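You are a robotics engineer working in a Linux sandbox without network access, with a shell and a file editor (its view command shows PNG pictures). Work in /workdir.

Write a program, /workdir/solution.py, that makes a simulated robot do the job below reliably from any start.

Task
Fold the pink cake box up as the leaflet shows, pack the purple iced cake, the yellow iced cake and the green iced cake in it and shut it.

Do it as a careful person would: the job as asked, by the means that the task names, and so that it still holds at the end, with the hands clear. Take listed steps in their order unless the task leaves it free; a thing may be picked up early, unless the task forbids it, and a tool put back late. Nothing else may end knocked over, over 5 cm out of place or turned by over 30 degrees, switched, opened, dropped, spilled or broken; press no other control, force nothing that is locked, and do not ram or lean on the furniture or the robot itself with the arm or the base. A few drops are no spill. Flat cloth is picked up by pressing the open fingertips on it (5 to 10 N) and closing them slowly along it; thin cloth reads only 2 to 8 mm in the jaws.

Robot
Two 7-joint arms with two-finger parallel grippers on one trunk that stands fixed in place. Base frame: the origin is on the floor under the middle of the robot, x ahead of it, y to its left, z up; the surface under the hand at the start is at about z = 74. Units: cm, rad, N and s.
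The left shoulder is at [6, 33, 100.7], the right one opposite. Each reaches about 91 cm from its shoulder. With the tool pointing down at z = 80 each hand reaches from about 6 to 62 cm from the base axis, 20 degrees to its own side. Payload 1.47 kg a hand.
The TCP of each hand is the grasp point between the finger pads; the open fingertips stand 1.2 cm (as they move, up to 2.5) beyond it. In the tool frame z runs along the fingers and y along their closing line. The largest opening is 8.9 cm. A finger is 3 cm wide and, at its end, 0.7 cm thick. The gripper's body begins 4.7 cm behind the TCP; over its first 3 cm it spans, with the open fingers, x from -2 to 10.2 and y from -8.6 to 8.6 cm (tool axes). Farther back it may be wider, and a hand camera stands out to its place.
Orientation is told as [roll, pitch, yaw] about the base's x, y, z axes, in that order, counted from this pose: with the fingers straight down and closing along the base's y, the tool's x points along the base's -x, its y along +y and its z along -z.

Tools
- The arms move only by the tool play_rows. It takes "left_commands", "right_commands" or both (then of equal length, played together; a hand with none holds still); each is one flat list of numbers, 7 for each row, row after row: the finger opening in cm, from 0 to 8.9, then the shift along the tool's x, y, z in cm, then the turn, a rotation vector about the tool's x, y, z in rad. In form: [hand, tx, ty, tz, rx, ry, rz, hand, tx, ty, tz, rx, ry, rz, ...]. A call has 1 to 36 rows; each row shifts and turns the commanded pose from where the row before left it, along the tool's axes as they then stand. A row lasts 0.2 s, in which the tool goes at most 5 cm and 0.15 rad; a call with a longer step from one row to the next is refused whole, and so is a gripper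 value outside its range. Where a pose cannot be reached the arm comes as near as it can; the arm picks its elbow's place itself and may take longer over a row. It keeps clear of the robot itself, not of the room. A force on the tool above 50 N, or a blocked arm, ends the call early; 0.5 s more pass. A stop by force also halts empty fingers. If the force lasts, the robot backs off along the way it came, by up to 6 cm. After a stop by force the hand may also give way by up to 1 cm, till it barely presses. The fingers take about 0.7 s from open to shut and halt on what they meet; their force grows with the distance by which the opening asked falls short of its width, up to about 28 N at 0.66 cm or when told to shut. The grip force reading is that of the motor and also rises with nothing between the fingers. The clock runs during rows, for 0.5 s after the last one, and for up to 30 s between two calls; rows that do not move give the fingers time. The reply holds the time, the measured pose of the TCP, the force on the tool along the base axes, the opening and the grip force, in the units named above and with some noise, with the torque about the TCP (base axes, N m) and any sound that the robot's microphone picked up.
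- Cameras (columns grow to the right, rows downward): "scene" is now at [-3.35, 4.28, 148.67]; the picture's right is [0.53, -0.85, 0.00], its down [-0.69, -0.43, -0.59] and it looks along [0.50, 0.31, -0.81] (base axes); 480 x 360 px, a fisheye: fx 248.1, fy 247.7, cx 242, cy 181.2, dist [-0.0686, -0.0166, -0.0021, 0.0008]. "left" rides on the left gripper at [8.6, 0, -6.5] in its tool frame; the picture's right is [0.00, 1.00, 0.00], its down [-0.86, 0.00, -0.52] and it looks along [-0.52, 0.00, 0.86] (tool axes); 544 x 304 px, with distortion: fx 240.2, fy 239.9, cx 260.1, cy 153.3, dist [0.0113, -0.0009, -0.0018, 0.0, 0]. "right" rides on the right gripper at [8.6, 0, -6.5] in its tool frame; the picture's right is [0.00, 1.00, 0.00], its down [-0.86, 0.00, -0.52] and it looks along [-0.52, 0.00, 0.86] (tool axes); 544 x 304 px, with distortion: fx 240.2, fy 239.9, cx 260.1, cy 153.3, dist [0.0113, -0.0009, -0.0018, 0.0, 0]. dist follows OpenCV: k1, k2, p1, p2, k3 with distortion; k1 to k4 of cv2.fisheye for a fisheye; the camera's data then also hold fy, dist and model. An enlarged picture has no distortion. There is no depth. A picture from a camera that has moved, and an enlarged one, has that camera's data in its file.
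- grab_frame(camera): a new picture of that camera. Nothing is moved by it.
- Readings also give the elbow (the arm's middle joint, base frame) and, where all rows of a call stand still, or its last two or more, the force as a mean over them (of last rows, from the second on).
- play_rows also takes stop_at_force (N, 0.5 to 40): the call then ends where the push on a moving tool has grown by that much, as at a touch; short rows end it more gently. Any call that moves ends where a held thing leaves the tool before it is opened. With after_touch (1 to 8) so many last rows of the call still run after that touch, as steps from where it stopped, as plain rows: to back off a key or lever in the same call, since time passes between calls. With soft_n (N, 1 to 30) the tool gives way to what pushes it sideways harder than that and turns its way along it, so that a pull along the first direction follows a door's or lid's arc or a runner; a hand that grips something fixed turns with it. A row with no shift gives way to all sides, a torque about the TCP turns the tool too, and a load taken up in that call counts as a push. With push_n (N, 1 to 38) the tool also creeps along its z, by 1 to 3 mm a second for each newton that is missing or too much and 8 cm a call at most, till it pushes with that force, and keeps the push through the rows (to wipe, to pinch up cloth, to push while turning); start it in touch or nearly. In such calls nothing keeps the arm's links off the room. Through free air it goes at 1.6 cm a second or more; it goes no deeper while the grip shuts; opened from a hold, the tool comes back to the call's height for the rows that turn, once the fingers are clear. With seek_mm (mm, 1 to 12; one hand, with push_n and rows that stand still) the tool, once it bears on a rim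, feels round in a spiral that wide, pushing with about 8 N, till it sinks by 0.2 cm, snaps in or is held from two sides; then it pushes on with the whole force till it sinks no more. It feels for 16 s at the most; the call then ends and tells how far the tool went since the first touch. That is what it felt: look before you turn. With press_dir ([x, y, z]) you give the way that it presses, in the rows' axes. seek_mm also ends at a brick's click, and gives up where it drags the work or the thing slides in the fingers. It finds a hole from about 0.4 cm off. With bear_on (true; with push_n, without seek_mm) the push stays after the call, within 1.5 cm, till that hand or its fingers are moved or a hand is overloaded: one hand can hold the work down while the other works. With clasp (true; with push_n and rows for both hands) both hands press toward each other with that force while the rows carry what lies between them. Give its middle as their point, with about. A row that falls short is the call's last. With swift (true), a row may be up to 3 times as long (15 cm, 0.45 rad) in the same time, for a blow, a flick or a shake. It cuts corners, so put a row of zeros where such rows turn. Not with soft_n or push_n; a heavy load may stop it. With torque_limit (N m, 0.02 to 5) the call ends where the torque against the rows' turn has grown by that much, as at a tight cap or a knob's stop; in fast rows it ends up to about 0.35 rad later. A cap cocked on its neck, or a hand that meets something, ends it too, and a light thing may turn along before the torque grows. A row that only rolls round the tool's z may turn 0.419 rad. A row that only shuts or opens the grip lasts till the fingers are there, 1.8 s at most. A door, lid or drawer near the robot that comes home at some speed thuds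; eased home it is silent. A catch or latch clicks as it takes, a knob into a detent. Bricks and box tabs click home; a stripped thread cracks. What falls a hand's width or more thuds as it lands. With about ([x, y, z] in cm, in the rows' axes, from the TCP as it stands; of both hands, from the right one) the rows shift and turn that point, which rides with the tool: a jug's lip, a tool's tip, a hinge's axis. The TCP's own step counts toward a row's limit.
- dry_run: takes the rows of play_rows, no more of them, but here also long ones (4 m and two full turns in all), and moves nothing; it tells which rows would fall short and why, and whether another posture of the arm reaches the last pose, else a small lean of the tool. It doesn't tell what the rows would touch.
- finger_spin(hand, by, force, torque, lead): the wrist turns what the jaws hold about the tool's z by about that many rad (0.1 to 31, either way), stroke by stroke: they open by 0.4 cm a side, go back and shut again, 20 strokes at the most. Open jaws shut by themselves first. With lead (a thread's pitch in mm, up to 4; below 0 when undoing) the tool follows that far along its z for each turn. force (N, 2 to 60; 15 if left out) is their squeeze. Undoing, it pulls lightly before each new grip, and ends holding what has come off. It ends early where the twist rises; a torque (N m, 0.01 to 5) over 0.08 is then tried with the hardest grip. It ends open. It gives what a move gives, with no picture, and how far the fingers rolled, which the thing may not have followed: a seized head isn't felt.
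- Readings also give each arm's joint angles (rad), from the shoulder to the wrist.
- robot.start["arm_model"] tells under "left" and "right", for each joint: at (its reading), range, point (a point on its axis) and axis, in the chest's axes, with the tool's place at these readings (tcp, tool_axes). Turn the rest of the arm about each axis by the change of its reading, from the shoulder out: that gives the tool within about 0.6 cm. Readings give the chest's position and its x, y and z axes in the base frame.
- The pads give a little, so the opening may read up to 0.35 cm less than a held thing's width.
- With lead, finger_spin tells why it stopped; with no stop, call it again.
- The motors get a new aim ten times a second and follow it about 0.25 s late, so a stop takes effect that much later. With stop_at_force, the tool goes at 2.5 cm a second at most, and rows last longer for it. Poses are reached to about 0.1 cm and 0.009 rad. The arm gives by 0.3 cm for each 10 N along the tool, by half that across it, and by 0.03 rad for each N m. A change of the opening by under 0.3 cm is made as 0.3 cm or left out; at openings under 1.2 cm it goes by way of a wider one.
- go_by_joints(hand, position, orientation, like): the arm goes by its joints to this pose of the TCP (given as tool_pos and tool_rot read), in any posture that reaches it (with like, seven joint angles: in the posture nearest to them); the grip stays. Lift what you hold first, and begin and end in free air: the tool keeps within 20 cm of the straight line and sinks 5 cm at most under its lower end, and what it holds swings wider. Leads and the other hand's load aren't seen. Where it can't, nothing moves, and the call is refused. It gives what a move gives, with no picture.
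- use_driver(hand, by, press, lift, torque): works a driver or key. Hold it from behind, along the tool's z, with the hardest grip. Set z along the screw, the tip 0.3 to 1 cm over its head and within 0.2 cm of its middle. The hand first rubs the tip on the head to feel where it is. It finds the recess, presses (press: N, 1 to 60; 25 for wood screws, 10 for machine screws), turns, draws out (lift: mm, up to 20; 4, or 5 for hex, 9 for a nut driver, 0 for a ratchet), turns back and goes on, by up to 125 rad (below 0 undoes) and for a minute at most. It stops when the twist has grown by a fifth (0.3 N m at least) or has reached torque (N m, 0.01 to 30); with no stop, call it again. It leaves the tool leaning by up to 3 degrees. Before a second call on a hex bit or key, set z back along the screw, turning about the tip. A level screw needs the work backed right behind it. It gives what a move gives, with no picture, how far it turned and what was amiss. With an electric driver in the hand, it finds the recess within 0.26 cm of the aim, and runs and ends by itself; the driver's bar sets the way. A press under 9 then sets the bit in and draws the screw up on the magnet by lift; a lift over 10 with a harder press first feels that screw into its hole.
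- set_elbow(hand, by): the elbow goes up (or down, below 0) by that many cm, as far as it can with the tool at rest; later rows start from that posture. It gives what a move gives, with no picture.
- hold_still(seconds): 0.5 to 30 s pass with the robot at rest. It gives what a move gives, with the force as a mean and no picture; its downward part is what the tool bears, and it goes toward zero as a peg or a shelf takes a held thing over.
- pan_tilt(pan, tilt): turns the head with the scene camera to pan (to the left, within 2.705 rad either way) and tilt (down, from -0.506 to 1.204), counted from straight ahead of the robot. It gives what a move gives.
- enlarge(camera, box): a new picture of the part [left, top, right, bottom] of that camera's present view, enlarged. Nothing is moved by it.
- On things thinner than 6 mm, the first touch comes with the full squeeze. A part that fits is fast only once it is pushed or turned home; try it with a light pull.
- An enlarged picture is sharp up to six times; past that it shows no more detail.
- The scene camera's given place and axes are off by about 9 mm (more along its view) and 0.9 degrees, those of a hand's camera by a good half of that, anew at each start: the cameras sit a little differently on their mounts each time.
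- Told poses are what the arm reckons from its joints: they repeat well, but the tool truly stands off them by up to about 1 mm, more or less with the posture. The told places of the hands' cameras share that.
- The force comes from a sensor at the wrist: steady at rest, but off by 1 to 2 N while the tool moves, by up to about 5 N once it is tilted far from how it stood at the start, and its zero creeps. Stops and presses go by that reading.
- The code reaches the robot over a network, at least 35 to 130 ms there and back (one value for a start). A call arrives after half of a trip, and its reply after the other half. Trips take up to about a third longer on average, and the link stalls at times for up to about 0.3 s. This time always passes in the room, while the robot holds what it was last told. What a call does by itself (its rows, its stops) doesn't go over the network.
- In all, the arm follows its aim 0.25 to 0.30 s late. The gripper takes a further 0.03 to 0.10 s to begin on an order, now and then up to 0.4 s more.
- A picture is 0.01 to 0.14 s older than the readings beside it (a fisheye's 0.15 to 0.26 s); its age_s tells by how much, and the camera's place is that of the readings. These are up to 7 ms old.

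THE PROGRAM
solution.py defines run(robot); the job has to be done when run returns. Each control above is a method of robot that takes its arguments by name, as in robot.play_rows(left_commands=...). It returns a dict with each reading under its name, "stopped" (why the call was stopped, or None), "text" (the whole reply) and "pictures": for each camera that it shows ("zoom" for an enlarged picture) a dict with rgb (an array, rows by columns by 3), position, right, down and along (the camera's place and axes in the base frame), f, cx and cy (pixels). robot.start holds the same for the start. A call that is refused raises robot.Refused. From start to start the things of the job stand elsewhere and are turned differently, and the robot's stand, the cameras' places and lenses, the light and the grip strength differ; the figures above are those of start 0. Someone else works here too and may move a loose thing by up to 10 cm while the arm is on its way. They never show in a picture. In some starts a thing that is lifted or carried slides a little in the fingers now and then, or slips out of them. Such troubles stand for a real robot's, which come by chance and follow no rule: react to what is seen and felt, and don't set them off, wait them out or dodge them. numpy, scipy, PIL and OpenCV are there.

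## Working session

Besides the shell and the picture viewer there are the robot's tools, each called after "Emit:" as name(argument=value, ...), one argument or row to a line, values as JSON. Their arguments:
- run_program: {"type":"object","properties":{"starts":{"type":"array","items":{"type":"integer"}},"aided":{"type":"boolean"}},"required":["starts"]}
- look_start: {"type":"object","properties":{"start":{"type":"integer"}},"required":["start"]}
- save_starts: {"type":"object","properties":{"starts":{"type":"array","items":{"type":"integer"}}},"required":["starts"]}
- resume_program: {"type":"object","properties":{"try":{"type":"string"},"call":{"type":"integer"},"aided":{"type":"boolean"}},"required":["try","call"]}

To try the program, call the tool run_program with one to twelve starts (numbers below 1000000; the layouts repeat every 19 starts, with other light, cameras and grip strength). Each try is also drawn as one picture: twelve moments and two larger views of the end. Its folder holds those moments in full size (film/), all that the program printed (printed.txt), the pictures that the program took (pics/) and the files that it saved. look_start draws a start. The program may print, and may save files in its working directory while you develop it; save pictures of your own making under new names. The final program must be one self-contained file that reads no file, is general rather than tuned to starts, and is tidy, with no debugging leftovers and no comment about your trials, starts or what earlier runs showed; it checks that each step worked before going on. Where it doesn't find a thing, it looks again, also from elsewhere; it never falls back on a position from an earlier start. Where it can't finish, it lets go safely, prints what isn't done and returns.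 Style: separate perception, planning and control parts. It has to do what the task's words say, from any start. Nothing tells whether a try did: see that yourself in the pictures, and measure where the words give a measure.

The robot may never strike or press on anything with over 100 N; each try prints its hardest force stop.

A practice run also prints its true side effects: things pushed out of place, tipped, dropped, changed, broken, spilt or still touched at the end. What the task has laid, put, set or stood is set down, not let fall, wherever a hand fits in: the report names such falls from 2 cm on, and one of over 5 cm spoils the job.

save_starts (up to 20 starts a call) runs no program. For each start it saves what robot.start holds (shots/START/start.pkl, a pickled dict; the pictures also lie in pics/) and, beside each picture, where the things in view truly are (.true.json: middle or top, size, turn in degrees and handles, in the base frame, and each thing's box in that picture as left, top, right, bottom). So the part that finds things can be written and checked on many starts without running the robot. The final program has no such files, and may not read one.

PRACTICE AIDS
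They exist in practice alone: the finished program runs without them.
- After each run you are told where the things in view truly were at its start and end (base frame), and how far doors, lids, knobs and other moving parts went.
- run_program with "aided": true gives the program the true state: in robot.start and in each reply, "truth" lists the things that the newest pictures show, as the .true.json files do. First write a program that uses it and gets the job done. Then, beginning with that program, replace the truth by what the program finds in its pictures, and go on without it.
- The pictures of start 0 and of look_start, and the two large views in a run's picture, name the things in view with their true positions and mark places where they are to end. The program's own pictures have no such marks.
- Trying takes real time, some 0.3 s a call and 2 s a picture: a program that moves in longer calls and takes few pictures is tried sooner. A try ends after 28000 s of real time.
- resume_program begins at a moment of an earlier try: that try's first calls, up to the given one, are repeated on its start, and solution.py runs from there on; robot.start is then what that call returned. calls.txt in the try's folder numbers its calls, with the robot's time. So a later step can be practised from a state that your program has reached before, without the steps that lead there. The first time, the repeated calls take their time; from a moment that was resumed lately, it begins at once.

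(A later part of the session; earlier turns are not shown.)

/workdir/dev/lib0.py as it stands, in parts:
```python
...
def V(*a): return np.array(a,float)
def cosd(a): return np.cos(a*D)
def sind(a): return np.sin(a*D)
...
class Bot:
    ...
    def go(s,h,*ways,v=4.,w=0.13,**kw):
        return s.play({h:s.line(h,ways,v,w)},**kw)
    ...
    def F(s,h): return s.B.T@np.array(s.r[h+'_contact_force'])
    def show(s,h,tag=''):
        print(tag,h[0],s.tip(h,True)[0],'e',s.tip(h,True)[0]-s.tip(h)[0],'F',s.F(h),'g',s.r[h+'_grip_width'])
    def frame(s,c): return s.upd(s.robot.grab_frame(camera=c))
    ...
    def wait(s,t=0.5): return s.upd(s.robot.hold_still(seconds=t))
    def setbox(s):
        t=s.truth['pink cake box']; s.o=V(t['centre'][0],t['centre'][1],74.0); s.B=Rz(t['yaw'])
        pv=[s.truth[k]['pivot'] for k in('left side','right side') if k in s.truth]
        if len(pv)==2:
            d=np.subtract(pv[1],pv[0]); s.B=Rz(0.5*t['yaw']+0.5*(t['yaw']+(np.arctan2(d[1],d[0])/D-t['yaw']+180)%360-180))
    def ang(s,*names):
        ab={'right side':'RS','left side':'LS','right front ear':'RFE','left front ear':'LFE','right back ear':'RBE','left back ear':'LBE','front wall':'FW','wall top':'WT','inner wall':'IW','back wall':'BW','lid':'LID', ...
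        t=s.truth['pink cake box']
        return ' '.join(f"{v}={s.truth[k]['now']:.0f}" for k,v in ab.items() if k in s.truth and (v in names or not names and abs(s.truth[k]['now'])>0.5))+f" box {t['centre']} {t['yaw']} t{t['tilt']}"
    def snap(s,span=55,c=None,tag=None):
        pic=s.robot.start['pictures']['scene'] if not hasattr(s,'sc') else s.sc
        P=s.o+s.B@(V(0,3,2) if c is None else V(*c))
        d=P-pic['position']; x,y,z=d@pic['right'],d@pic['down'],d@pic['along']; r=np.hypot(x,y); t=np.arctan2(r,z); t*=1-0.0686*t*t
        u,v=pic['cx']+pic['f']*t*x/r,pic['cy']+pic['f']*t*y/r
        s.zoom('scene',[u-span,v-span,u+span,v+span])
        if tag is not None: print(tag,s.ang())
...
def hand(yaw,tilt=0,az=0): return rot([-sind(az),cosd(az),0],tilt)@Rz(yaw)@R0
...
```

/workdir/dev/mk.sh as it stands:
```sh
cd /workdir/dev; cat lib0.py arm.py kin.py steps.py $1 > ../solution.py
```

Emit:
resume_program(
  try="010_start18",
  call=31,
  aided=true,
)

```text
start 18: the program ran to its end; ended at 137 s after 52 calls; force stops 0; side effects: cake box is still touched; picture: runs/011_start18/film.png
truly, at the start (base frame, cm): pink cake box middle [47.5, 12.4, 74.1], turned -70.0 degrees; purple iced cake middle [45.3, 31.1, 75.2], turned -51.0 degrees; pink cake box inside top [47.7, 12.4, 74.3], turned -70.0 degrees; yellow iced cake middle [38.7, 41.2, 75.2], turned -82.0 degrees; green iced cake middle [50.7, -7.1, 75.2], turned -174.0 degrees; pink cake box left back ear middle [52.0, 25.5, 74.1], turned to 0.0 degrees (shut 90.0, open 0.0); pink cake box left side middle [43.8, 22.5, 74.1], turned to 0.0 degrees (shut 90.0, open 0.0); pink cake box left lid wing middle [60.5, 27.6, 74.1], turned to 0.0 degrees (shut 90.0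, open 0.0); pink cake box right front ear middle [42.8, -0.9, 74.1], turned to -0.0 degrees (shut 90.0, open 0.0); pink cake box left front ear middle [35.3, 19.4, 74.1], turned to -0.0 degrees (shut 90.0, open 0.0); pink cake box right side middle [51.3, 2.2, 74.1], turned to 0.0 degrees (shut 90.0, open 0.0); pink cake box front wall middle [39.2, 9.3, 74.1], turned to -0.0 degrees (shut 90.0, open 0.0); pink cake box wall top middle [36.9, 8.5, 74.1], turned to -0.0 degrees (shut 90.0, open 0.0); pink cake box inner wall middle [34.6, 7.6, 74.1], turned to 0.0 degrees (shut 90.0, open 0.0); pink cake box right back ear middle [59.5, 5.3, 74.1], turned to 0.0 degrees (shut 90.0, open 0.0); pink cake box back wall middle [55.8, 15.4, 74.1], turned to -0.0 degrees (shut 90.0, open 0.0)
truly, at the end (base frame, cm): pink cake box middle [49.2, 3.1, 74.1], turned 0.0 degrees; purple iced cake middle [47.9, 41.0, 75.2], turned -51.0 degrees; pink cake box inside top [49.2, 3.3, 74.3], turned 0.0 degrees; yellow iced cake middle [38.7, 41.2, 75.2], turned -82.0 degrees; green iced cake middle [30.9, -28.0, 75.2], turned -174.0 degrees; pink cake box back wall middle [49.1, 11.9, 74.1], turned to 0.2 degrees (shut 90.0, open 0.0); pink cake box right side middle [58.6, 3.2, 76.2], turned to 69.0 degrees (shut 90.0, open 0.0); pink cake box left side middle [38.5, 3.1, 74.7], turned to 16.1 degrees (shut 90.0, open 0.0); pink cake box front wall middle [49.2, -5.7, 74.2], turned to 0.0 degrees (shut 90.0, open 0.0); pink cake box right back ear middle [58.6, 11.9, 76.1], turned to -1.2 degrees (shut 90.0, open 0.0); pink cake box wall top middle [49.3, -8.2, 74.2], turned to -0.0 degrees (shut 90.0, open 0.0); pink cake box left back ear middle [38.4, 11.8, 74.7], turned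 to 0.4 degrees (shut 90.0, open 0.0); pink cake box left front ear middle [38.5, -6.0, 74.8], turned to 0.2 degrees (shut 90.0, open 0.0); pink cake box right front ear middle [58.7, -5.8, 76.1], turned to -1.2 degrees (shut 90.0, open 0.0); pink cake box inner wall middle [49.3, -10.6, 74.2], turned to -0.0 degrees (shut 90.0, open 0.0); pink cake box lid middle [49.1, 20.2, 74.2], turned to -0.1 degrees (shut 90.0, open 0.0)
truly, parts that move: pink cake box left back ear turns from 90 (shut) to 0 (open) degrees: 0 at the start, 0 to 0.4 on the way, 0.4 at the end; pink cake box left side turns from 90 (shut) to 0 (open) degrees: 0 at the start, -0.1 to 50.8 on the way, 16.1 at the end; pink cake box left lid wing turns from 90 (shut) to 0 (open) degrees: 0 at the start, 0 to 0.1 on the way, 0.1 at the end; pink cake box right front ear turns from 90 (shut) to 0 (open) degrees: -0 at the start, -1.2 to -0 on the way, -1.2 at the end; pink cake box left front ear turns from 90 (shut) to 0 (open) degrees: -0 at the start, -0 to 0.2 on the way, 0.2 at the end; pink cake box right side turns from 90 (shut) to 0 (open) degrees: 0 at the start, -0.1 to 134.8 on the way, 69 at the end; pink cake box front wall turns from 90 (shut) to 0 (open) degrees: -0 at the start, -0 to 0.1 on the way, 0 at the end; pink cake box wall top turns from 90 (shut) to 0 (open) degrees: -0 at the start, -0 to -0 on the way, -0 at the end
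['stopped', 'text', 'time', 'chest position', 'chest axes', 'head pan, tilt', '4.17 times; it has an f, cx and cy of its own', 'truth', 'pictures', 'arm_model']
 l [36.96 11.24  0.27] e [ 0.16 -0.08  0.31] F [1.5 3.4 7.1] g 0.0
 r [59.32 -5.7   0.26] e [ 0.12 -0.09  0.26] F [-1.7 -1.3  5.4] g 0.0
{'left': np.float64(-0.04250864452976372), 'right': np.float64(-0.002497563249167445)} [0.567, 0.12, 0.044, 2.588, -0.017, 0.429, 0.728] [0.429, 0.682, 0.051, 1.676, -0.042, 0.782, 0.4]
 box [48.2, 3.1, 74.2] 0.0 t0
[48.2  3.1 74. ] [ 1. -0.  0.]
 r [-0.9   0.04  0.62] e [0. 0. 0.] F [-6.87 -8.72 25.5 ] g 0.0
edge 4.217624324330632 0.015130055390507297 [10.51 -1.97  0.2 ]
lift [1.81 3.74] [7.69 2.32 5.3 ] RS=62 box [48.1, 3.3, 74.1] 0.0 t0
rel RS=22 box [48.1, 3.3, 74.1] 0.0 t0
over [-2.37  2.43] 135.4801724423897 [3.5  0.21 4.4 ] RS=135 box [48.1, 3.3, 74.1] 0.0 t0
rest RS=69 RFE=-1 RBE=-1 box [48.1, 3.3, 74.1] 0.0 t0
[0.539, 0.585, -0.03, 1.578, 0.056, 1.04, 2.053] [0.527, 0.637, -0.077, 2.396, -0.681, -0.745, -1.431]
  SHORT right 1.36 0.017 [0.391, 0.363, 0.021, 2.423, -0.958, -0.527, -1.166] head pan, tilt: [0.148, 0.949]
 l [ 0.14 -0.02  0.57] e [0. 0. 0.] F [-8.16  6.25 25.1 ] g 0.0
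jump right [ 0.9   0.15 -0.    2.25 -0.08  0.7   2.52] [0.792, 0.152, 0.105, 2.248, -0.105, 0.703, 2.534] None low 84.59501085039454 91.46928332440808 84.59501085039454
edge 3.9405630321417267 0.025466875422672702 [-6.5  -0.56  4.2 ]
lift [1.46 3.3 ] [-10.82  -2.94   7.2 ] LS=51 box [49.2, 3.1, 74.1] 0.0 t0
rel LS=12 box [49.2, 3.1, 74.1] 0.0 t0
over [-2.71  2.14] 143.02203716524915 [-1.1  -0.39  1.3 ] LS=16 box [49.2, 3.1, 74.1] 0.0 t0
rest RS=69 LS=16 RFE=-1 RBE=-1 box [49.2, 3.1, 74.1] 0.0 t0
[0.281, 0.51, 0.087, 2.087, 1.077, 0.766, -0.536] [0.855, 0.202, -0.007, 2.176, -0.077, 0.717, 2.473]
```

```bash
cd /workdir; sed -n 45,66p runs/011_start18/calls.txt | tr '\n' ';'; cd dev; cat > e8.py <<'EOF'
def run(robot):
    b=Bot(robot); b.o=V(0,0,74)
    b.sc=b.frame('scene')['pictures']['scene']
    b.setbox(); b.snap(tag='start'); b.show(Rr); b.show(L)
    H=V(8.65,0,0); R=hand(-90); r=3.4
    def at(a): return H+V(r*cosd(a)+0.1*sind(a)+0.65,0,r*sind(a)+0.1-0.1*cosd(a))
    b.go(L,(H+V(4,0,8),R,0),(H+V(3.5,0,3),R,0))
    for a,t in ((135,0),(135,0),(135,10),(135,30),(150,0),(150,10),(165,0),(165,10),(175,0)):
        b.go(L,*[(at(x),) for x in list(range(70,a,10))+[a]],v=1); b.snap(); s=b.ang('RS')[:7]; f=b.F(L)
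        if t: b.wait(t); b.snap()
        print(a,t,s,f,b.ang('RS')[:7],b.F(L),end=' -> ')
        b.go(L,*[(at(x),) for x in range(a,60,-10)],(H+V(3.5,0,3),),v=1); b.snap(); print(b.ang('RS'))
    b.wait(30); b.snap(tag='30s')
EOF
sh mk.sh e8.py
```

```text
45 72.8 s enlarge;46 75.8 s go_by_joints;47 76.7 s play_rows;48 78.4 s play_rows;49 80.0 s play_rows;50 80.9 s play_rows;51 84.1 s go_by_joints;52 85.2 s play_rows;53 87.2 s play_rows;54 88.8 s play_rows;55 91.7 s play_rows;56 91.8 s enlarge;57 94.5 s play_rows;58 94.6 s enlarge;59 98.2 s play_rows;60 98.2 s enlarge;61 101.4 s play_rows;62 101.5 s enlarge;63 102.7 s play_rows;64 105.8 s go_by_joints;65 105.8 s enlarge;66 107.2 s play_rows;
```

Emit:
resume_program(
  try="011_start18",
  call=62,
  aided=true,
)

```text
start 18: the program ran to its end; ended at 250 s after 49 calls; force stops 0; side effects: cake box is still touched; picture: runs/012_start18/film.png
truly, at the start (base frame, cm): pink cake box middle [47.5, 12.4, 74.1], turned -70.0 degrees; purple iced cake middle [45.3, 31.1, 75.2], turned -51.0 degrees; pink cake box inside top [47.7, 12.4, 74.3], turned -70.0 degrees; yellow iced cake middle [38.7, 41.2, 75.2], turned -82.0 degrees; green iced cake middle [50.7, -7.1, 75.2], turned -174.0 degrees; pink cake box left back ear middle [52.0, 25.5, 74.1], turned to 0.0 degrees (shut 90.0, open 0.0); pink cake box left side middle [43.8, 22.5, 74.1], turned to 0.0 degrees (shut 90.0, open 0.0); pink cake box left lid wing middle [60.5, 27.6, 74.1], turned to 0.0 degrees (shut 90.0, open 0.0); pink cake box right front ear middle [42.8, -0.9, 74.1], turned to -0.0 degrees (shut 90.0, open 0.0); pink cake box left front ear middle [35.3, 19.4, 74.1], turned to -0.0 degrees (shut 90.0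, open 0.0); pink cake box right side middle [51.3, 2.2, 74.1], turned to 0.0 degrees (shut 90.0, open 0.0); pink cake box front wall middle [39.2, 9.3, 74.1], turned to -0.0 degrees (shut 90.0, open 0.0); pink cake box wall top middle [36.9, 8.5, 74.1], turned to -0.0 degrees (shut 90.0, open 0.0); pink cake box inner wall middle [34.6, 7.6, 74.1], turned to 0.0 degrees (shut 90.0, open 0.0); pink cake box right back ear middle [59.5, 5.3, 74.1], turned to 0.0 degrees (shut 90.0, open 0.0); pink cake box back wall middle [55.8, 15.4, 74.1], turned to -0.0 degrees (shut 90.0, open 0.0)
truly, at the end (base frame, cm): pink cake box middle [48.4, 3.4, 74.1], turned 1.0 degrees; purple iced cake middle [47.9, 41.0, 75.2], turned -51.0 degrees; pink cake box inside top [48.4, 3.6, 74.3], turned 1.0 degrees; yellow iced cake middle [38.7, 41.2, 75.2], turned -82.0 degrees; green iced cake middle [30.9, -28.0, 75.2], turned -174.0 degrees; pink cake box right side middle [57.8, 3.6, 76.2], turned to 70.5 degrees (shut 90.0, open 0.0); pink cake box front wall middle [48.5, -5.4, 74.2], turned to 0.1 degrees (shut 90.0, open 0.0); pink cake box left side middle [37.6, 3.3, 74.2], turned to 0.1 degrees (shut 90.0, open 0.0); pink cake box right front ear middle [58.5, -5.4, 76.0], turned to -12.8 degrees (shut 90.0, open 0.0); pink cake box right back ear middle [58.1, 12.3, 76.0], turned to -13.3 degrees (shut 90.0, open 0.0); pink cake box wall top middle [48.6, -7.9, 74.2], turned to -0.0 degrees (shut 90.0, open 0.0); pink cake box back wall middle [48.2, 12.3, 74.1], turned to 0.1 degrees (shut 90.0, open 0.0); pink cake box left front ear middle [37.7, -5.8, 74.2], turned to 0.1 degrees (shut 90.0, open 0.0); pink cake box inner wall middle [48.6, -10.3, 74.2], turned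 to -0.0 degrees (shut 90.0, open 0.0); pink cake box left back ear middle [37.5, 12.0, 74.2], turned to 0.1 degrees (shut 90.0, open 0.0); pink cake box right lid wing middle [57.9, 21.0, 74.2], turned to 0.0 degrees (shut 90.0, open 0.0)
truly, parts that move: pink cake box left back ear turns from 90 (shut) to 0 (open) degrees: 0 at the start, 0 to 0.3 on the way, 0.1 at the end; pink cake box left side turns from 90 (shut) to 0 (open) degrees: 0 at the start, 0 to 0.1 on the way, 0.1 at the end; pink cake box left lid wing turns from 90 (shut) to 0 (open) degrees: 0 at the start, 0 to 0.1 on the way, 0.1 at the end; pink cake box right front ear turns from 90 (shut) to 0 (open) degrees: -0 at the start, -29.4 to -0 on the way, -12.8 at the end; pink cake box left front ear turns from 90 (shut) to 0 (open) degrees: -0 at the start, -0 to 0.2 on the way, 0.1 at the end; pink cake box right side turns from 90 (shut) to 0 (open) degrees: 0 at the start, -0.1 to 147.5 on the way, 70.5 at the end; pink cake box front wall turns from 90 (shut) to 0 (open) degrees: -0 at the start, -0 to 0.1 on the way, 0.1 at the end; pink cake box wall top turns from 90 (shut) to 0 (open) degrees: -0 at the start, -0 to -0 on the way, -0 at the end
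start RS=69 RFE=-1 RBE=-1 box [48.2, 3.4, 74.1] 1.0 t0
 r [-0.96 -0.03  0.65] e [0. 0. 0.] F [-6.67 -5.82 24.5 ] g 0.0
 l [ 8.89 -0.36  8.1 ] e [0. 0. 0.] F [ 0.7  -0.01  0.2 ] g 3.48
135 0 RS=131  [2.01 0.68 2.3 ] RS=131  [2.01 0.68 2.3 ] -> RS=56 box [48.2, 3.4, 74.1] 1.0 t0
135 0 RS=132  [ 2.29 -0.73  1.4 ] RS=132  [ 2.29 -0.73  1.4 ] -> RS=57 box [48.2, 3.4, 74.1] 1.0 t0
135 10 RS=132  [2.61 0.47 2.  ] RS=132  [2.61 0.57 1.6 ] -> RS=62 box [48.2, 3.4, 74.1] 1.0 t0
135 30 RS=132  [ 1.6  -0.12  2.2 ] RS=132  [2.11 0.78 2.  ] -> RS=60 box [48.2, 3.4, 74.1] 1.0 t0
150 0 RS=138  [5.   0.24 6.  ] RS=138  [5.   0.24 6.  ] -> RS=58 box [48.2, 3.4, 74.1] 1.0 t0
150 10 RS=137  [ 4.   -0.25  5.5 ] RS=139  [ 3.7  -0.04  5.  ] -> RS=66 box [48.2, 3.4, 74.1] 1.0 t0
165 0 RS=142  [ 3.03  2.56 13.  ] RS=142  [ 3.03  2.56 13.  ] -> RS=57 box [48.2, 3.4, 74.1] 1.0 t0
165 10 RS=143  [ 3.03  2.76 13.1 ] RS=147  [ 2.62  2.07 11.4 ] -> RS=58 box [48.3, 3.4, 74.1] 1.0 t0
175 0 RS=148  [ 1.94  3.48 17.7 ] RS=148  [ 1.94  3.48 17.7 ] -> RS=70 box [48.4, 3.4, 74.1] 1.0 t0
30s RS=70 RFE=-13 RBE=-13 box [48.4, 3.4, 74.1] 1.0 t0
```

```bash
cd /workdir; ls dev runs; cat dev/lib0.py
```

```text
dev:
arm.py
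cam.py
e1.py
e2.py
e3.py
e4.py
e5.py
e6.py
e7.py
e8.py
kin.py
lib0.py
mk.sh
mont.py
steps.py

runs:
002_start0
003_start0
004_start9
005_start9
006_start9
007_start9
008_start9
009_start18
010_start18
011_start18
012_start18
import numpy as np, json, pickle, re
from scipy.spatial.transform import Rotation as Rot
np.set_printoptions(precision=2,suppress=True,linewidth=200)
R0=np.diag([-1.,1,-1])
D=np.pi/180
def rot(ax,a): return Rot.from_rotvec(np.array(ax,float)/np.linalg.norm(ax)*a*D).as_matrix()
def Rx(a): return rot([1,0,0],a)
def Ry(a): return rot([0,1,0],a)
def Rz(a): return rot([0,0,1],a)
def V(*a): return np.array(a,float)
def cosd(a): return np.cos(a*D)
def sind(a): return np.sin(a*D)
def tiplen(g): return -2.96+np.sqrt(30.25-(g/2-0.92)**2)
L,Rr='left','right'
class Bot:
    def __init__(s,robot):
        s.robot=robot; s.r=robot.start if 'left_tool_pos' in robot.start else robot.hold_still(seconds=0.5)
        s.g={h:(0 if s.r[h+'_gripper_force']>10 else min(8.9,s.r[h+'_grip_width'])) for h in(L,Rr)}
        s.truth={}; s.upd(s.r); s.cmd={h:s.pose(h) for h in (L,Rr)}; s.o=V(0,0,0); s.B=np.eye(3); s.n=0
    def upd(s,r):
        if 'left_tool_pos' in r: s.r=r
        for t in r.get('truth',[]) or []: s.truth[t['name'].replace('pink cake box ','')]=t
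        return r
    def pose(s,h):
        r=s.r
        return np.array(r[h+'_tool_pos']), Rot.from_euler('xyz',r[h+'_tool_rot']).as_matrix()@R0
    def rows(s,h,path):
        p,R=s.cmd[h]; out=[]
        for q,S,g in path:
            out+=[float(g)]+list(R.T@(q-p))+list(Rot.from_matrix(R.T@S).as_rotvec()); p,R=q,S
        return [float(v) for v in out]
    def tip(s,h,meas=False):
        p,R=s.pose(h) if meas else s.cmd[h]
        g=s.r[h+'_grip_width'] if meas else s.g[h]
        return s.B.T@(p+R[:,2]*tiplen(g)-s.o), s.B.T@R
    def line(s,h,ways,v=4.,w=0.13):
        # ways: (tip position in work frame, orientation in the work frame, opening)
        p,R=s.tip(h); g0=s.g[h]; path=[]
        for way in ways:
            q=np.array(way[0],float) if way[0] is not None else p; S=way[1] if len(way)>1 and way[1] is not None else R
            g=way[2] if len(way)>2 else g0
            rv=Rot.from_matrix(R.T@S).as_rotvec()
            n=int(max(np.linalg.norm(q-p)/v,np.linalg.norm(rv)/w,abs(g-g0)/2.5))+1
            for i in range(1,n+1):
                Ri=s.B@R@Rot.from_rotvec(rv*i/n).as_matrix(); gi=g0+(g-g0)*i/n
                path.append((s.o+s.B@(p+(q-p)*i/n)-Ri[:,2]*tiplen(gi),Ri,gi))
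            p,R,g0=q,S,g
        return path
    def play(s,paths,**kw):
        n=max(len(p) for p in paths.values())
        paths={h:p+[p[-1]]*(n-len(p)) for h,p in paths.items()}
        i=0;again=0
        while i<n:
            r=s.upd(s.robot.play_rows(**{h+'_commands':s.rows(h,p[i:i+36]) for h,p in paths.items()},**kw))
            for h,p in paths.items():
                q=p[i:i+36][-1]; s.cmd[h]=q[:2]; s.g[h]=q[2]
                m=s.pose(h); e=np.linalg.norm(m[0]-q[0]); a=Rot.from_matrix(m[1].T@q[1]).magnitude()
                if r['stopped'] or kw.get('push_n'): s.cmd[h]=m
                elif np.linalg.norm(r[h+'_contact_force'])<2.5 and (e>0.5 or a>0.04):
                    print('  SHORT',h,round(e,2),round(a,3),r[h+'_joint angles'],r['text'].split('\n')[-1][:200]); s.cmd[h]=m
            for ln in r['text'].split('\n'):
                if re.search('click|thud|sound|heard|crack',ln): print('  TEXT',ln)
            if r['stopped']:
                if 'held thing left' in r['stopped'] and again<4:
                    again+=1; print('  (left)',end=''); i+=int(re.search(r'row (\d+)',r['stopped']).group(1))-1; continue
                if 'as much as was asked' not in r['stopped']: print('  stopped:',r['stopped'])
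                break
            i+=36
        return r
    def go(s,h,*ways,v=4.,w=0.13,**kw):
        return s.play({h:s.line(h,ways,v,w)},**kw)
    def both(s,lw,rw,v=4.,w=0.13,**kw):
        return s.play({L:s.line(L,lw,v,w),Rr:s.line(Rr,rw,v,w)},**kw)
    def F(s,h): return s.B.T@np.array(s.r[h+'_contact_force'])
    def show(s,h,tag=''):
        print(tag,h[0],s.tip(h,True)[0],'e',s.tip(h,True)[0]-s.tip(h)[0],'F',s.F(h),'g',s.r[h+'_grip_width'])
    def frame(s,c): return s.upd(s.robot.grab_frame(camera=c))
    def zoom(s,c,box): return s.upd(s.robot.enlarge(camera=c,box=[float(b) for b in box]))
    def wait(s,t=0.5): return s.upd(s.robot.hold_still(seconds=t))
    def setbox(s):
        t=s.truth['pink cake box']; s.o=V(t['centre'][0],t['centre'][1],74.0); s.B=Rz(t['yaw'])
        pv=[s.truth[k]['pivot'] for k in('left side','right side') if k in s.truth]
        if len(pv)==2:
            d=np.subtract(pv[1],pv[0]); s.B=Rz(0.5*t['yaw']+0.5*(t['yaw']+(np.arctan2(d[1],d[0])/D-t['yaw']+180)%360-180))
    def ang(s,*names):
        ab={'right side':'RS','left side':'LS','right front ear':'RFE','left front ear':'LFE','right back ear':'RBE','left back ear':'LBE','front wall':'FW','wall top':'WT','inner wall':'IW','back wall':'BW','lid':'LID','left lid wing':'LW','right lid wing':'RW','lid flap':'FL'}
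        t=s.truth['pink cake box']
        return ' '.join(f"{v}={s.truth[k]['now']:.0f}" for k,v in ab.items() if k in s.truth and (v in names or not names and abs(s.truth[k]['now'])>0.5))+f" box {t['centre']} {t['yaw']} t{t['tilt']}"
    def snap(s,span=55,c=None,tag=None):
        pic=s.robot.start['pictures']['scene'] if not hasattr(s,'sc') else s.sc
        P=s.o+s.B@(V(0,3,2) if c is None else V(*c))
        d=P-pic['position']; x,y,z=d@pic['right'],d@pic['down'],d@pic['along']; r=np.hypot(x,y); t=np.arctan2(r,z); t*=1-0.0686*t*t
        u,v=pic['cx']+pic['f']*t*x/r,pic['cy']+pic['f']*t*y/r
        s.zoom('scene',[u-span,v-span,u+span,v+span])
        if tag is not None: print(tag,s.ang())
# orientation in the box frame: spin (0: closing along box x, camera to the box's front), lean toward azimuth az by tilt
def ori(spin=0,tilt=0,az=0):
    return rot([-sind(az),cosd(az),0],tilt)@Rz(90+spin)@R0

def hand(yaw,tilt=0,az=0): return rot([-sind(az),cosd(az),0],tilt)@Rz(yaw)@R0
def yawof(R): return np.arctan2(-R[1,0],-R[0,0])/D
```

```bash
cd /workdir; cat dev/kin.py dev/steps.py dev/mk.sh dev/cam.py dev/mont.py; cat dev/e8.py; ls runs/012_start18 runs/012_start18/pics
```

```text
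class Kin:
    def __init__(s,start,h):
        m=start['arm_model'][h]; C=np.array(start['chest axes']).T; c=np.array(start['chest position'])
        s.q0=np.array(m['at']); s.lo,s.hi=np.array(m['range']).T
        s.P=np.array(m['point'])@C.T+c; A=np.array(m['axis'])@C.T; s.A=A/np.linalg.norm(A,axis=1)[:,None]
        s.tcp=C@np.array(m['tcp'])+c; s.R=Rot.from_matrix(C@np.array(m['tool_axes']).T).as_matrix()
        s.K=np.array([[[0,-a[2],a[1]],[a[2],0,-a[0]],[-a[1],a[0],0]] for a in s.A]); s.K2=s.K@s.K
    def fk(s,q):
        d=np.asarray(q)-s.q0; E=np.eye(3)+np.sin(d)[:,None,None]*s.K+(1-np.cos(d))[:,None,None]*s.K2
        R=np.eye(3); t=np.zeros(3); P=np.zeros((7,3)); A=np.zeros((7,3))
        for i in range(7):
            P[i]=R@s.P[i]+t; A[i]=R@s.A[i]; R=R@E[i]; t=P[i]-R@s.P[i]
        return R@s.tcp+t,R@s.R,P,A
    def swivel(s,P):
        n=P[4]-P[0]; n/=np.linalg.norm(n); up=V(0,0,1)-n*n[2]; up/=np.linalg.norm(up); e=P[3]-P[0]
        return np.arctan2(e@np.cross(up,n),e@up)
    def ik(s,p,R,q,swivel=None,it=60):
        q=np.array(q,float)
        for _ in range(it):
            t,S,P,A=s.fk(q)
            e=np.r_[(p-t)/30,Rot.from_matrix(R@S.T).as_rotvec()]
            J=np.vstack([np.cross(A,t-P).T/30,A.T])
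            if swivel is not None:
                w=s.swivel(P); row=[(s.swivel(s.fk(q+1e-4*np.eye(7)[i])[2])-w)/1e-4 if i<4 else 0 for i in range(7)]
                e=np.r_[e,swivel-w]; J=np.vstack([J,row])
            if np.abs(e).max()<1e-3: return q
            dq=J.T@np.linalg.solve(J@J.T+1e-4*np.eye(len(e)),e); q+=dq*min(1,0.5/np.abs(dq).max())
        return None
    def posture(s,p,R,now,wall=99,sw=(0,-20,20,-40)):
        best=(1e9,None); w=p-R[:,2]*24-s.P[0]; az=np.arctan2(w[1],w[0])
        for a in sw:
            for j5,j6 in ((0,0.9),(0,-0.7),(1.4,0.7),(-1.4,0.7)):
                q=s.ik(p,R,[az*s.A[0,2],0.4,0,1.9,j5,j6,0],a*D,30)
                if q is None: continue
                q=(q+np.pi)%(2*np.pi)-np.pi; m=min((q-s.lo).min(),(s.hi-q).min()); P=s.fk(q)[2]
                if m<0.05: continue
                c=abs(a)/40+6*max(0,0.5-m)+0.3*abs(q[4])+0.1*np.abs(q-now).sum()+3*max(0,0.4-abs(q[5]))+max(0,P[2:,1].max()+12-wall)
                if c<best[0]: best=(c,q)
        return best[1]
def jump(b,h,p,R,g=None):
    if not hasattr(b,'K'): b.K={k:Kin(ARM,k) for k in(L,Rr)}
    if g is not None and abs(g-b.g[h])>0.2: b.play({h:[b.cmd[h]+(g,)]})
    R=b.B@R; P=b.o+b.B@V(*p)-R[:,2]*tiplen(b.g[h]); now=np.array(b.r[h+'_joint angles']); K=b.K[h]
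    q=K.posture(P,R,now,50)
    if q is None: print('NO POSTURE',h,P); return
    lows=np.array([K.fk(now+(q-now)*t)[0] for t in np.linspace(0,1,15)])
    r=b.upd(b.robot.go_by_joints(hand=h,position=list(P),orientation=list(Rot.from_matrix(R@R0.T).as_euler('xyz')),like=list(q)))
    b.cmd[h]=(P,R); e=np.abs(np.array(r[h+'_joint angles'])-q).max()
    if e>0.1 or r['stopped'] or lows[:,2].min()<min(lows[0,2],lows[-1,2])-1: print('jump',h,q,r[h+'_joint angles'],r['stopped'],'low',lows[:,2].min(),lows[0,2],lows[-1,2])
    if r['stopped']: b.cmd[h]=b.pose(h)
def near(a,lo): return (a-lo)%180+lo
def turn(b,h,p,y0,y1,g=None):
    n=int(abs(y1-y0)/60)+1; q=b.tip(h)[0]
    b.go(h,*[(q+(V(*p)-q)*i/n,hand(y0+(y1-y0)*i/n),b.g[h] if g is None else g) for i in range(1,n+1)])
def cyaw(b,h):
    y=yawof(b.B@b.tip(h)[1]); return y-360 if y>20 else y
def move_cake(b,h,name,to):
    b.frame('scene'); t=b.truth[name]; c=V(*t['centre'][:2],0); y=near(t['yaw'],-280)
    jump(b,h,c+V(0,0,10),hand(y),7); b.frame(h); c=V(*b.truth[name]['centre'][:2],0)
    b.go(h,(c+V(0,0,4),),(c+V(0,0,0.5),),(None,None,3.7)); b.wait(0.6)
    b.go(h,(c+V(0,0,1.5),),(V(*to,1.5),),(V(*to,0.5),),(None,None,6),(V(*to,12),))
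def hold(b,h,p,R,f=25):
    jump(b,h,(*p,9),R,0); b.go(h,(V(*p,1.6),R,0))
    b.go(h,(V(*p,0),),v=0.3,stop_at_force=3)
    b.play({h:[b.cmd[h]+(0,)]*5},push_n=f,bear_on=True,press_dir=list(b.cmd[h][1].T@V(0,0,-1)))
def drag(b,to,yaw):
    b.frame('scene'); t=b.truth['pink cake box']; c=V(*t['centre'][:2],0); a=t['yaw']
    pts={L:V(-10.9,8.7,0),Rr:V(10.9,-9,0)}; z={}; y=-180-(yaw-a)/2
    for h in (L,Rr):
        p=c+Rz(a)@pts[h]; jump(b,h,p+V(0,0,8),hand(y),0); b.go(h,(p+V(0,0,1),)); b.go(h,(p-V(0,0,0.5),),v=0.3,stop_at_force=3); z[h]=b.tip(h)[0][2]-0.3
    ways={h:[(c+(V(*to,0)-c)*k+Rz(a+(yaw-a)*k)@pts[h]+V(0,0,z[h]),hand(y+(yaw-a)*k)) for k in np.linspace(0,1,30)] for h in (L,Rr)}
    b.both(ways[L],ways[Rr]); b.show(L); b.show(Rr); print(z,b.r['left_joint angles'],b.r['right_joint angles'])
    b.both(*[[(b.tip(h)[0]+V(0,0,12),)] for h in (L,Rr)]); b.frame('scene'); print(b.ang())
def flap(b,h,H,u,Lp,yaw,final,N=13,name=None,first=55):
    H=V(*H,0); u=V(*u,0); Z=V(0,0,1); az=np.arctan2(u[1],u[0])/D; g=3.5
    R=hand(yaw,4,az); ax=R[:,1]*np.sign(R[:,1]@u); o=-ax*g/2
    def at(r,z): return H+u*r+Z*z+o
    def where(): 
        p=b.tip(h,1)[0]-o-H; return V(p@u,p[2])
    jump(b,h,at(Lp+0.7,8),R,g); b.go(h,(at(Lp+0.7,0.8),R,g))
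    b.go(h,(at(Lp+0.7,-0.6),),v=0.2,stop_at_force=2); z0=where()[1]
    b.go(h,(at(Lp+0.7,z0-0.1),),(at(Lp-0.7,z0-0.1),),v=0.4); e=where()[0]; print('edge',e,z0,b.F(h))
    ways=[(at(e-N/9,z0-0.1),)]
    for a in range(5,first+1,5):
        T=min(a*0.35,4.5)
        ways.append((at(e+Lp*(cosd(a)-1)+(-N*cosd(a)-T*sind(a))/9,z0+Lp*sind(a)+(-N*sind(a)+T*cosd(a))/20),))
    b.go(h,*ways); b.snap(); print('lift',where(),b.F(h),b.ang(name))
    b.go(h,(at(Lp*cosd(first)+0.5,Lp*sind(first)),),(at(Lp+0.6,Lp*0.5),),(at(Lp+0.6,0.5),),v=1); b.snap(); print('rel',b.ang(name))
    ways=[]; r=Lp-1
    for a in list(range(20,final,10))+[final]:
        ways.append((at(Lp*cosd(a),Lp*sind(a)-1) if a<=90 else at(r*cosd(a)+0.1*sind(a),r*sind(a)+0.1-0.1*cosd(a)),))
    b.go(h,*ways,v=0.8); b.snap(); w=where(); print('over',w,np.arctan2(w[1]-0.1,w[0])/D,b.F(h),b.ang(name))
    b.go(h,*ways[::-1][1:7],(at(2,Lp),),(at(2,8),),v=1); b.snap(); print('rest',b.ang())
cd /workdir/dev; cat lib0.py arm.py kin.py steps.py $1 > ../solution.py
import numpy as np, json, cv2
def load(f):
    c=json.load(open(f[:-4]+'.json')); c['rgb']=cv2.imread(f)[...,::-1].copy()
    for k in('position','right','down','along'): c[k]=np.array(c[k])
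    return c
def project(c,P):
    d=np.asarray(P,float)-c['position']; x,y,z=d@c['right'],d@c['down'],d@c['along']
    z=np.maximum(z,1e-6); a,b=x/z,y/z; r2=a*a+b*b
    if c.get('model')=='fisheye':
        r=np.sqrt(r2)+1e-12;t=np.arctan(r);k=c['dist'];s=t*(1+k[0]*t**2+k[1]*t**4+k[2]*t**6+k[3]*t**8)/r;a,b=a*s,b*s
    elif c.get('dist') is not None:
        k1,k2,p1,p2,k3=c['dist'];s=1+k1*r2+k2*r2**2+k3*r2**3
        a,b=a*s+2*p1*a*b+p2*(r2+2*a*a),b*s+p1*(r2+2*b*b)+2*p2*a*b
    return np.stack([c['f']*a+c['cx'],c.get('fy',c['f'])*b+c['cy']],-1)
def ortho(c,o,yaw,xr,yr,z,s):
    X,Y=np.meshgrid(np.arange(xr[0],xr[1],1/s),np.arange(yr[1],yr[0],-1/s))
    ca,sa=np.cos(yaw),np.sin(yaw)
    P=np.stack([o[0]+ca*X-sa*Y,o[1]+sa*X+ca*Y,0*X+z],-1)
    uv=project(c,P).astype(np.float32)
    return cv2.remap(c['rgb'],uv[...,0],uv[...,1],cv2.INTER_CUBIC)
import sys
from PIL import Image, ImageDraw
def mont(files,cols,w=None,out='/tmp/a.png',rot=0):
    ims=[Image.open(f).convert('RGB') for f in files]
    if rot: ims=[i.rotate(rot,expand=True) for i in ims]
    if w: ims=[i.resize((w,int(w*i.size[1]/i.size[0])),Image.LANCZOS) for i in ims]
    cw=max(i.size[0] for i in ims); rows=[ims[k:k+cols] for k in range(0,len(ims),cols)]
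    hs=[max(i.size[1] for i in r) for r in rows]
    W=Image.new('RGB',(cw*cols,sum(hs))); d=ImageDraw.Draw(W); y=0;k=0
    for r,h in zip(rows,hs):
        for j,i in enumerate(r):
            W.paste(i,(j*cw,y)); f=files[k].split('/'); d.text((j*cw+3,y+3),(f[-3][-12:]+' ' if len(f)>2 else '')+f[-1],fill=(255,255,0)); k+=1
        y+=h
    W.save(out)
if __name__=='__main__':
    mont(sys.argv[3:],int(sys.argv[1]),int(sys.argv[2]) or None)
def run(robot):
    b=Bot(robot); b.o=V(0,0,74)
    b.sc=b.frame('scene')['pictures']['scene']
    b.setbox(); b.snap(tag='start'); b.show(Rr); b.show(L)
    H=V(8.65,0,0); R=hand(-90); r=3.4
    def at(a): return H+V(r*cosd(a)+0.1*sind(a)+0.65,0,r*sind(a)+0.1-0.1*cosd(a))
    b.go(L,(H+V(4,0,8),R,0),(H+V(3.5,0,3),R,0))
    for a,t in ((135,0),(135,0),(135,10),(135,30),(150,0),(150,10),(165,0),(165,10),(175,0)):
        b.go(L,*[(at(x),) for x in list(range(70,a,10))+[a]],v=1); b.snap(); s=b.ang('RS')[:7]; f=b.F(L)
        if t: b.wait(t); b.snap()
        print(a,t,s,f,b.ang('RS')[:7],b.F(L),end=' -> ')
        b.go(L,*[(at(x),) for x in range(a,60,-10)],(H+V(3.5,0,3),),v=1); b.snap(); print(b.ang('RS'))
    b.wait(30); b.snap(tag='30s')
runs/012_start18:
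calls.txt
film
film.png
pics
printed.txt
solution.py

runs/012_start18/pics:
080_zoom.json
080_zoom.png
081_scene.json
081_scene.png
082_zoom.json
082_zoom.png
085_zoom.json
085_zoom.png
088_zoom.json
088_zoom.png
090_zoom.json
090_zoom.png
092_zoom.json
092_zoom.png
095_zoom.json
095_zoom.png
098_zoom.json
098_zoom.png
100_zoom.json
100_zoom.png
102_zoom.json
102_zoom.png
105_zoom.json
105_zoom.png
107_zoom.json
107_zoom.png
109_zoom.json
109_zoom.png
111_zoom.json
111_zoom.png
114_zoom.json
114_zoom.png
117_zoom.json
117_zoom.png
119_zoom.json
119_zoom.png
121_zoom.json
121_zoom.png
124_zoom.json
124_zoom.png
126_zoom.json
126_zoom.png
129_zoom.json
129_zoom.png
131_zoom.json
131_zoom.png
133_zoom.json
133_zoom.png
135_zoom.json
135_zoom.png
138_zoom.json
138_zoom.png
```

```bash
cd /workdir; cat runs/012_start18/printed.txt; python dev/mont.py 3 480 runs/012_start18/pics/{080,082,085,107,114,131}_zoom.png
```

```text
start RS=69 RFE=-1 RBE=-1 box [48.2, 3.4, 74.1] 1.0 t0
 r [-0.96 -0.03  0.65] e [0. 0. 0.] F [-6.67 -5.82 24.5 ] g 0.0
 l [ 8.89 -0.36  8.1 ] e [0. 0. 0.] F [ 0.7  -0.01  0.2 ] g 3.48
135 0 RS=131  [2.01 0.68 2.3 ] RS=131  [2.01 0.68 2.3 ] -> RS=56 box [48.2, 3.4, 74.1] 1.0 t0
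135 0 RS=132  [ 2.29 -0.73  1.4 ] RS=132  [ 2.29 -0.73  1.4 ] -> RS=57 box [48.2, 3.4, 74.1] 1.0 t0
135 10 RS=132  [2.61 0.47 2.  ] RS=132  [2.61 0.57 1.6 ] -> RS=62 box [48.2, 3.4, 74.1] 1.0 t0
135 30 RS=132  [ 1.6  -0.12  2.2 ] RS=132  [2.11 0.78 2.  ] -> RS=60 box [48.2, 3.4, 74.1] 1.0 t0
150 0 RS=138  [5.   0.24 6.  ] RS=138  [5.   0.24 6.  ] -> RS=58 box [48.2, 3.4, 74.1] 1.0 t0
150 10 RS=137  [ 4.   -0.25  5.5 ] RS=139  [ 3.7  -0.04  5.  ] -> RS=66 box [48.2, 3.4, 74.1] 1.0 t0
165 0 RS=142  [ 3.03  2.56 13.  ] RS=142  [ 3.03  2.56 13.  ] -> RS=57 box [48.2, 3.4, 74.1] 1.0 t0
165 10 RS=143  [ 3.03  2.76 13.1 ] RS=147  [ 2.62  2.07 11.4 ] -> RS=58 box [48.3, 3.4, 74.1] 1.0 t0
175 0 RS=148  [ 1.94  3.48 17.7 ] RS=148  [ 1.94  3.48 17.7 ] -> RS=70 box [48.4, 3.4, 74.1] 1.0 t0
30s RS=70 RFE=-13 RBE=-13 box [48.4, 3.4, 74.1] 1.0 t0
```

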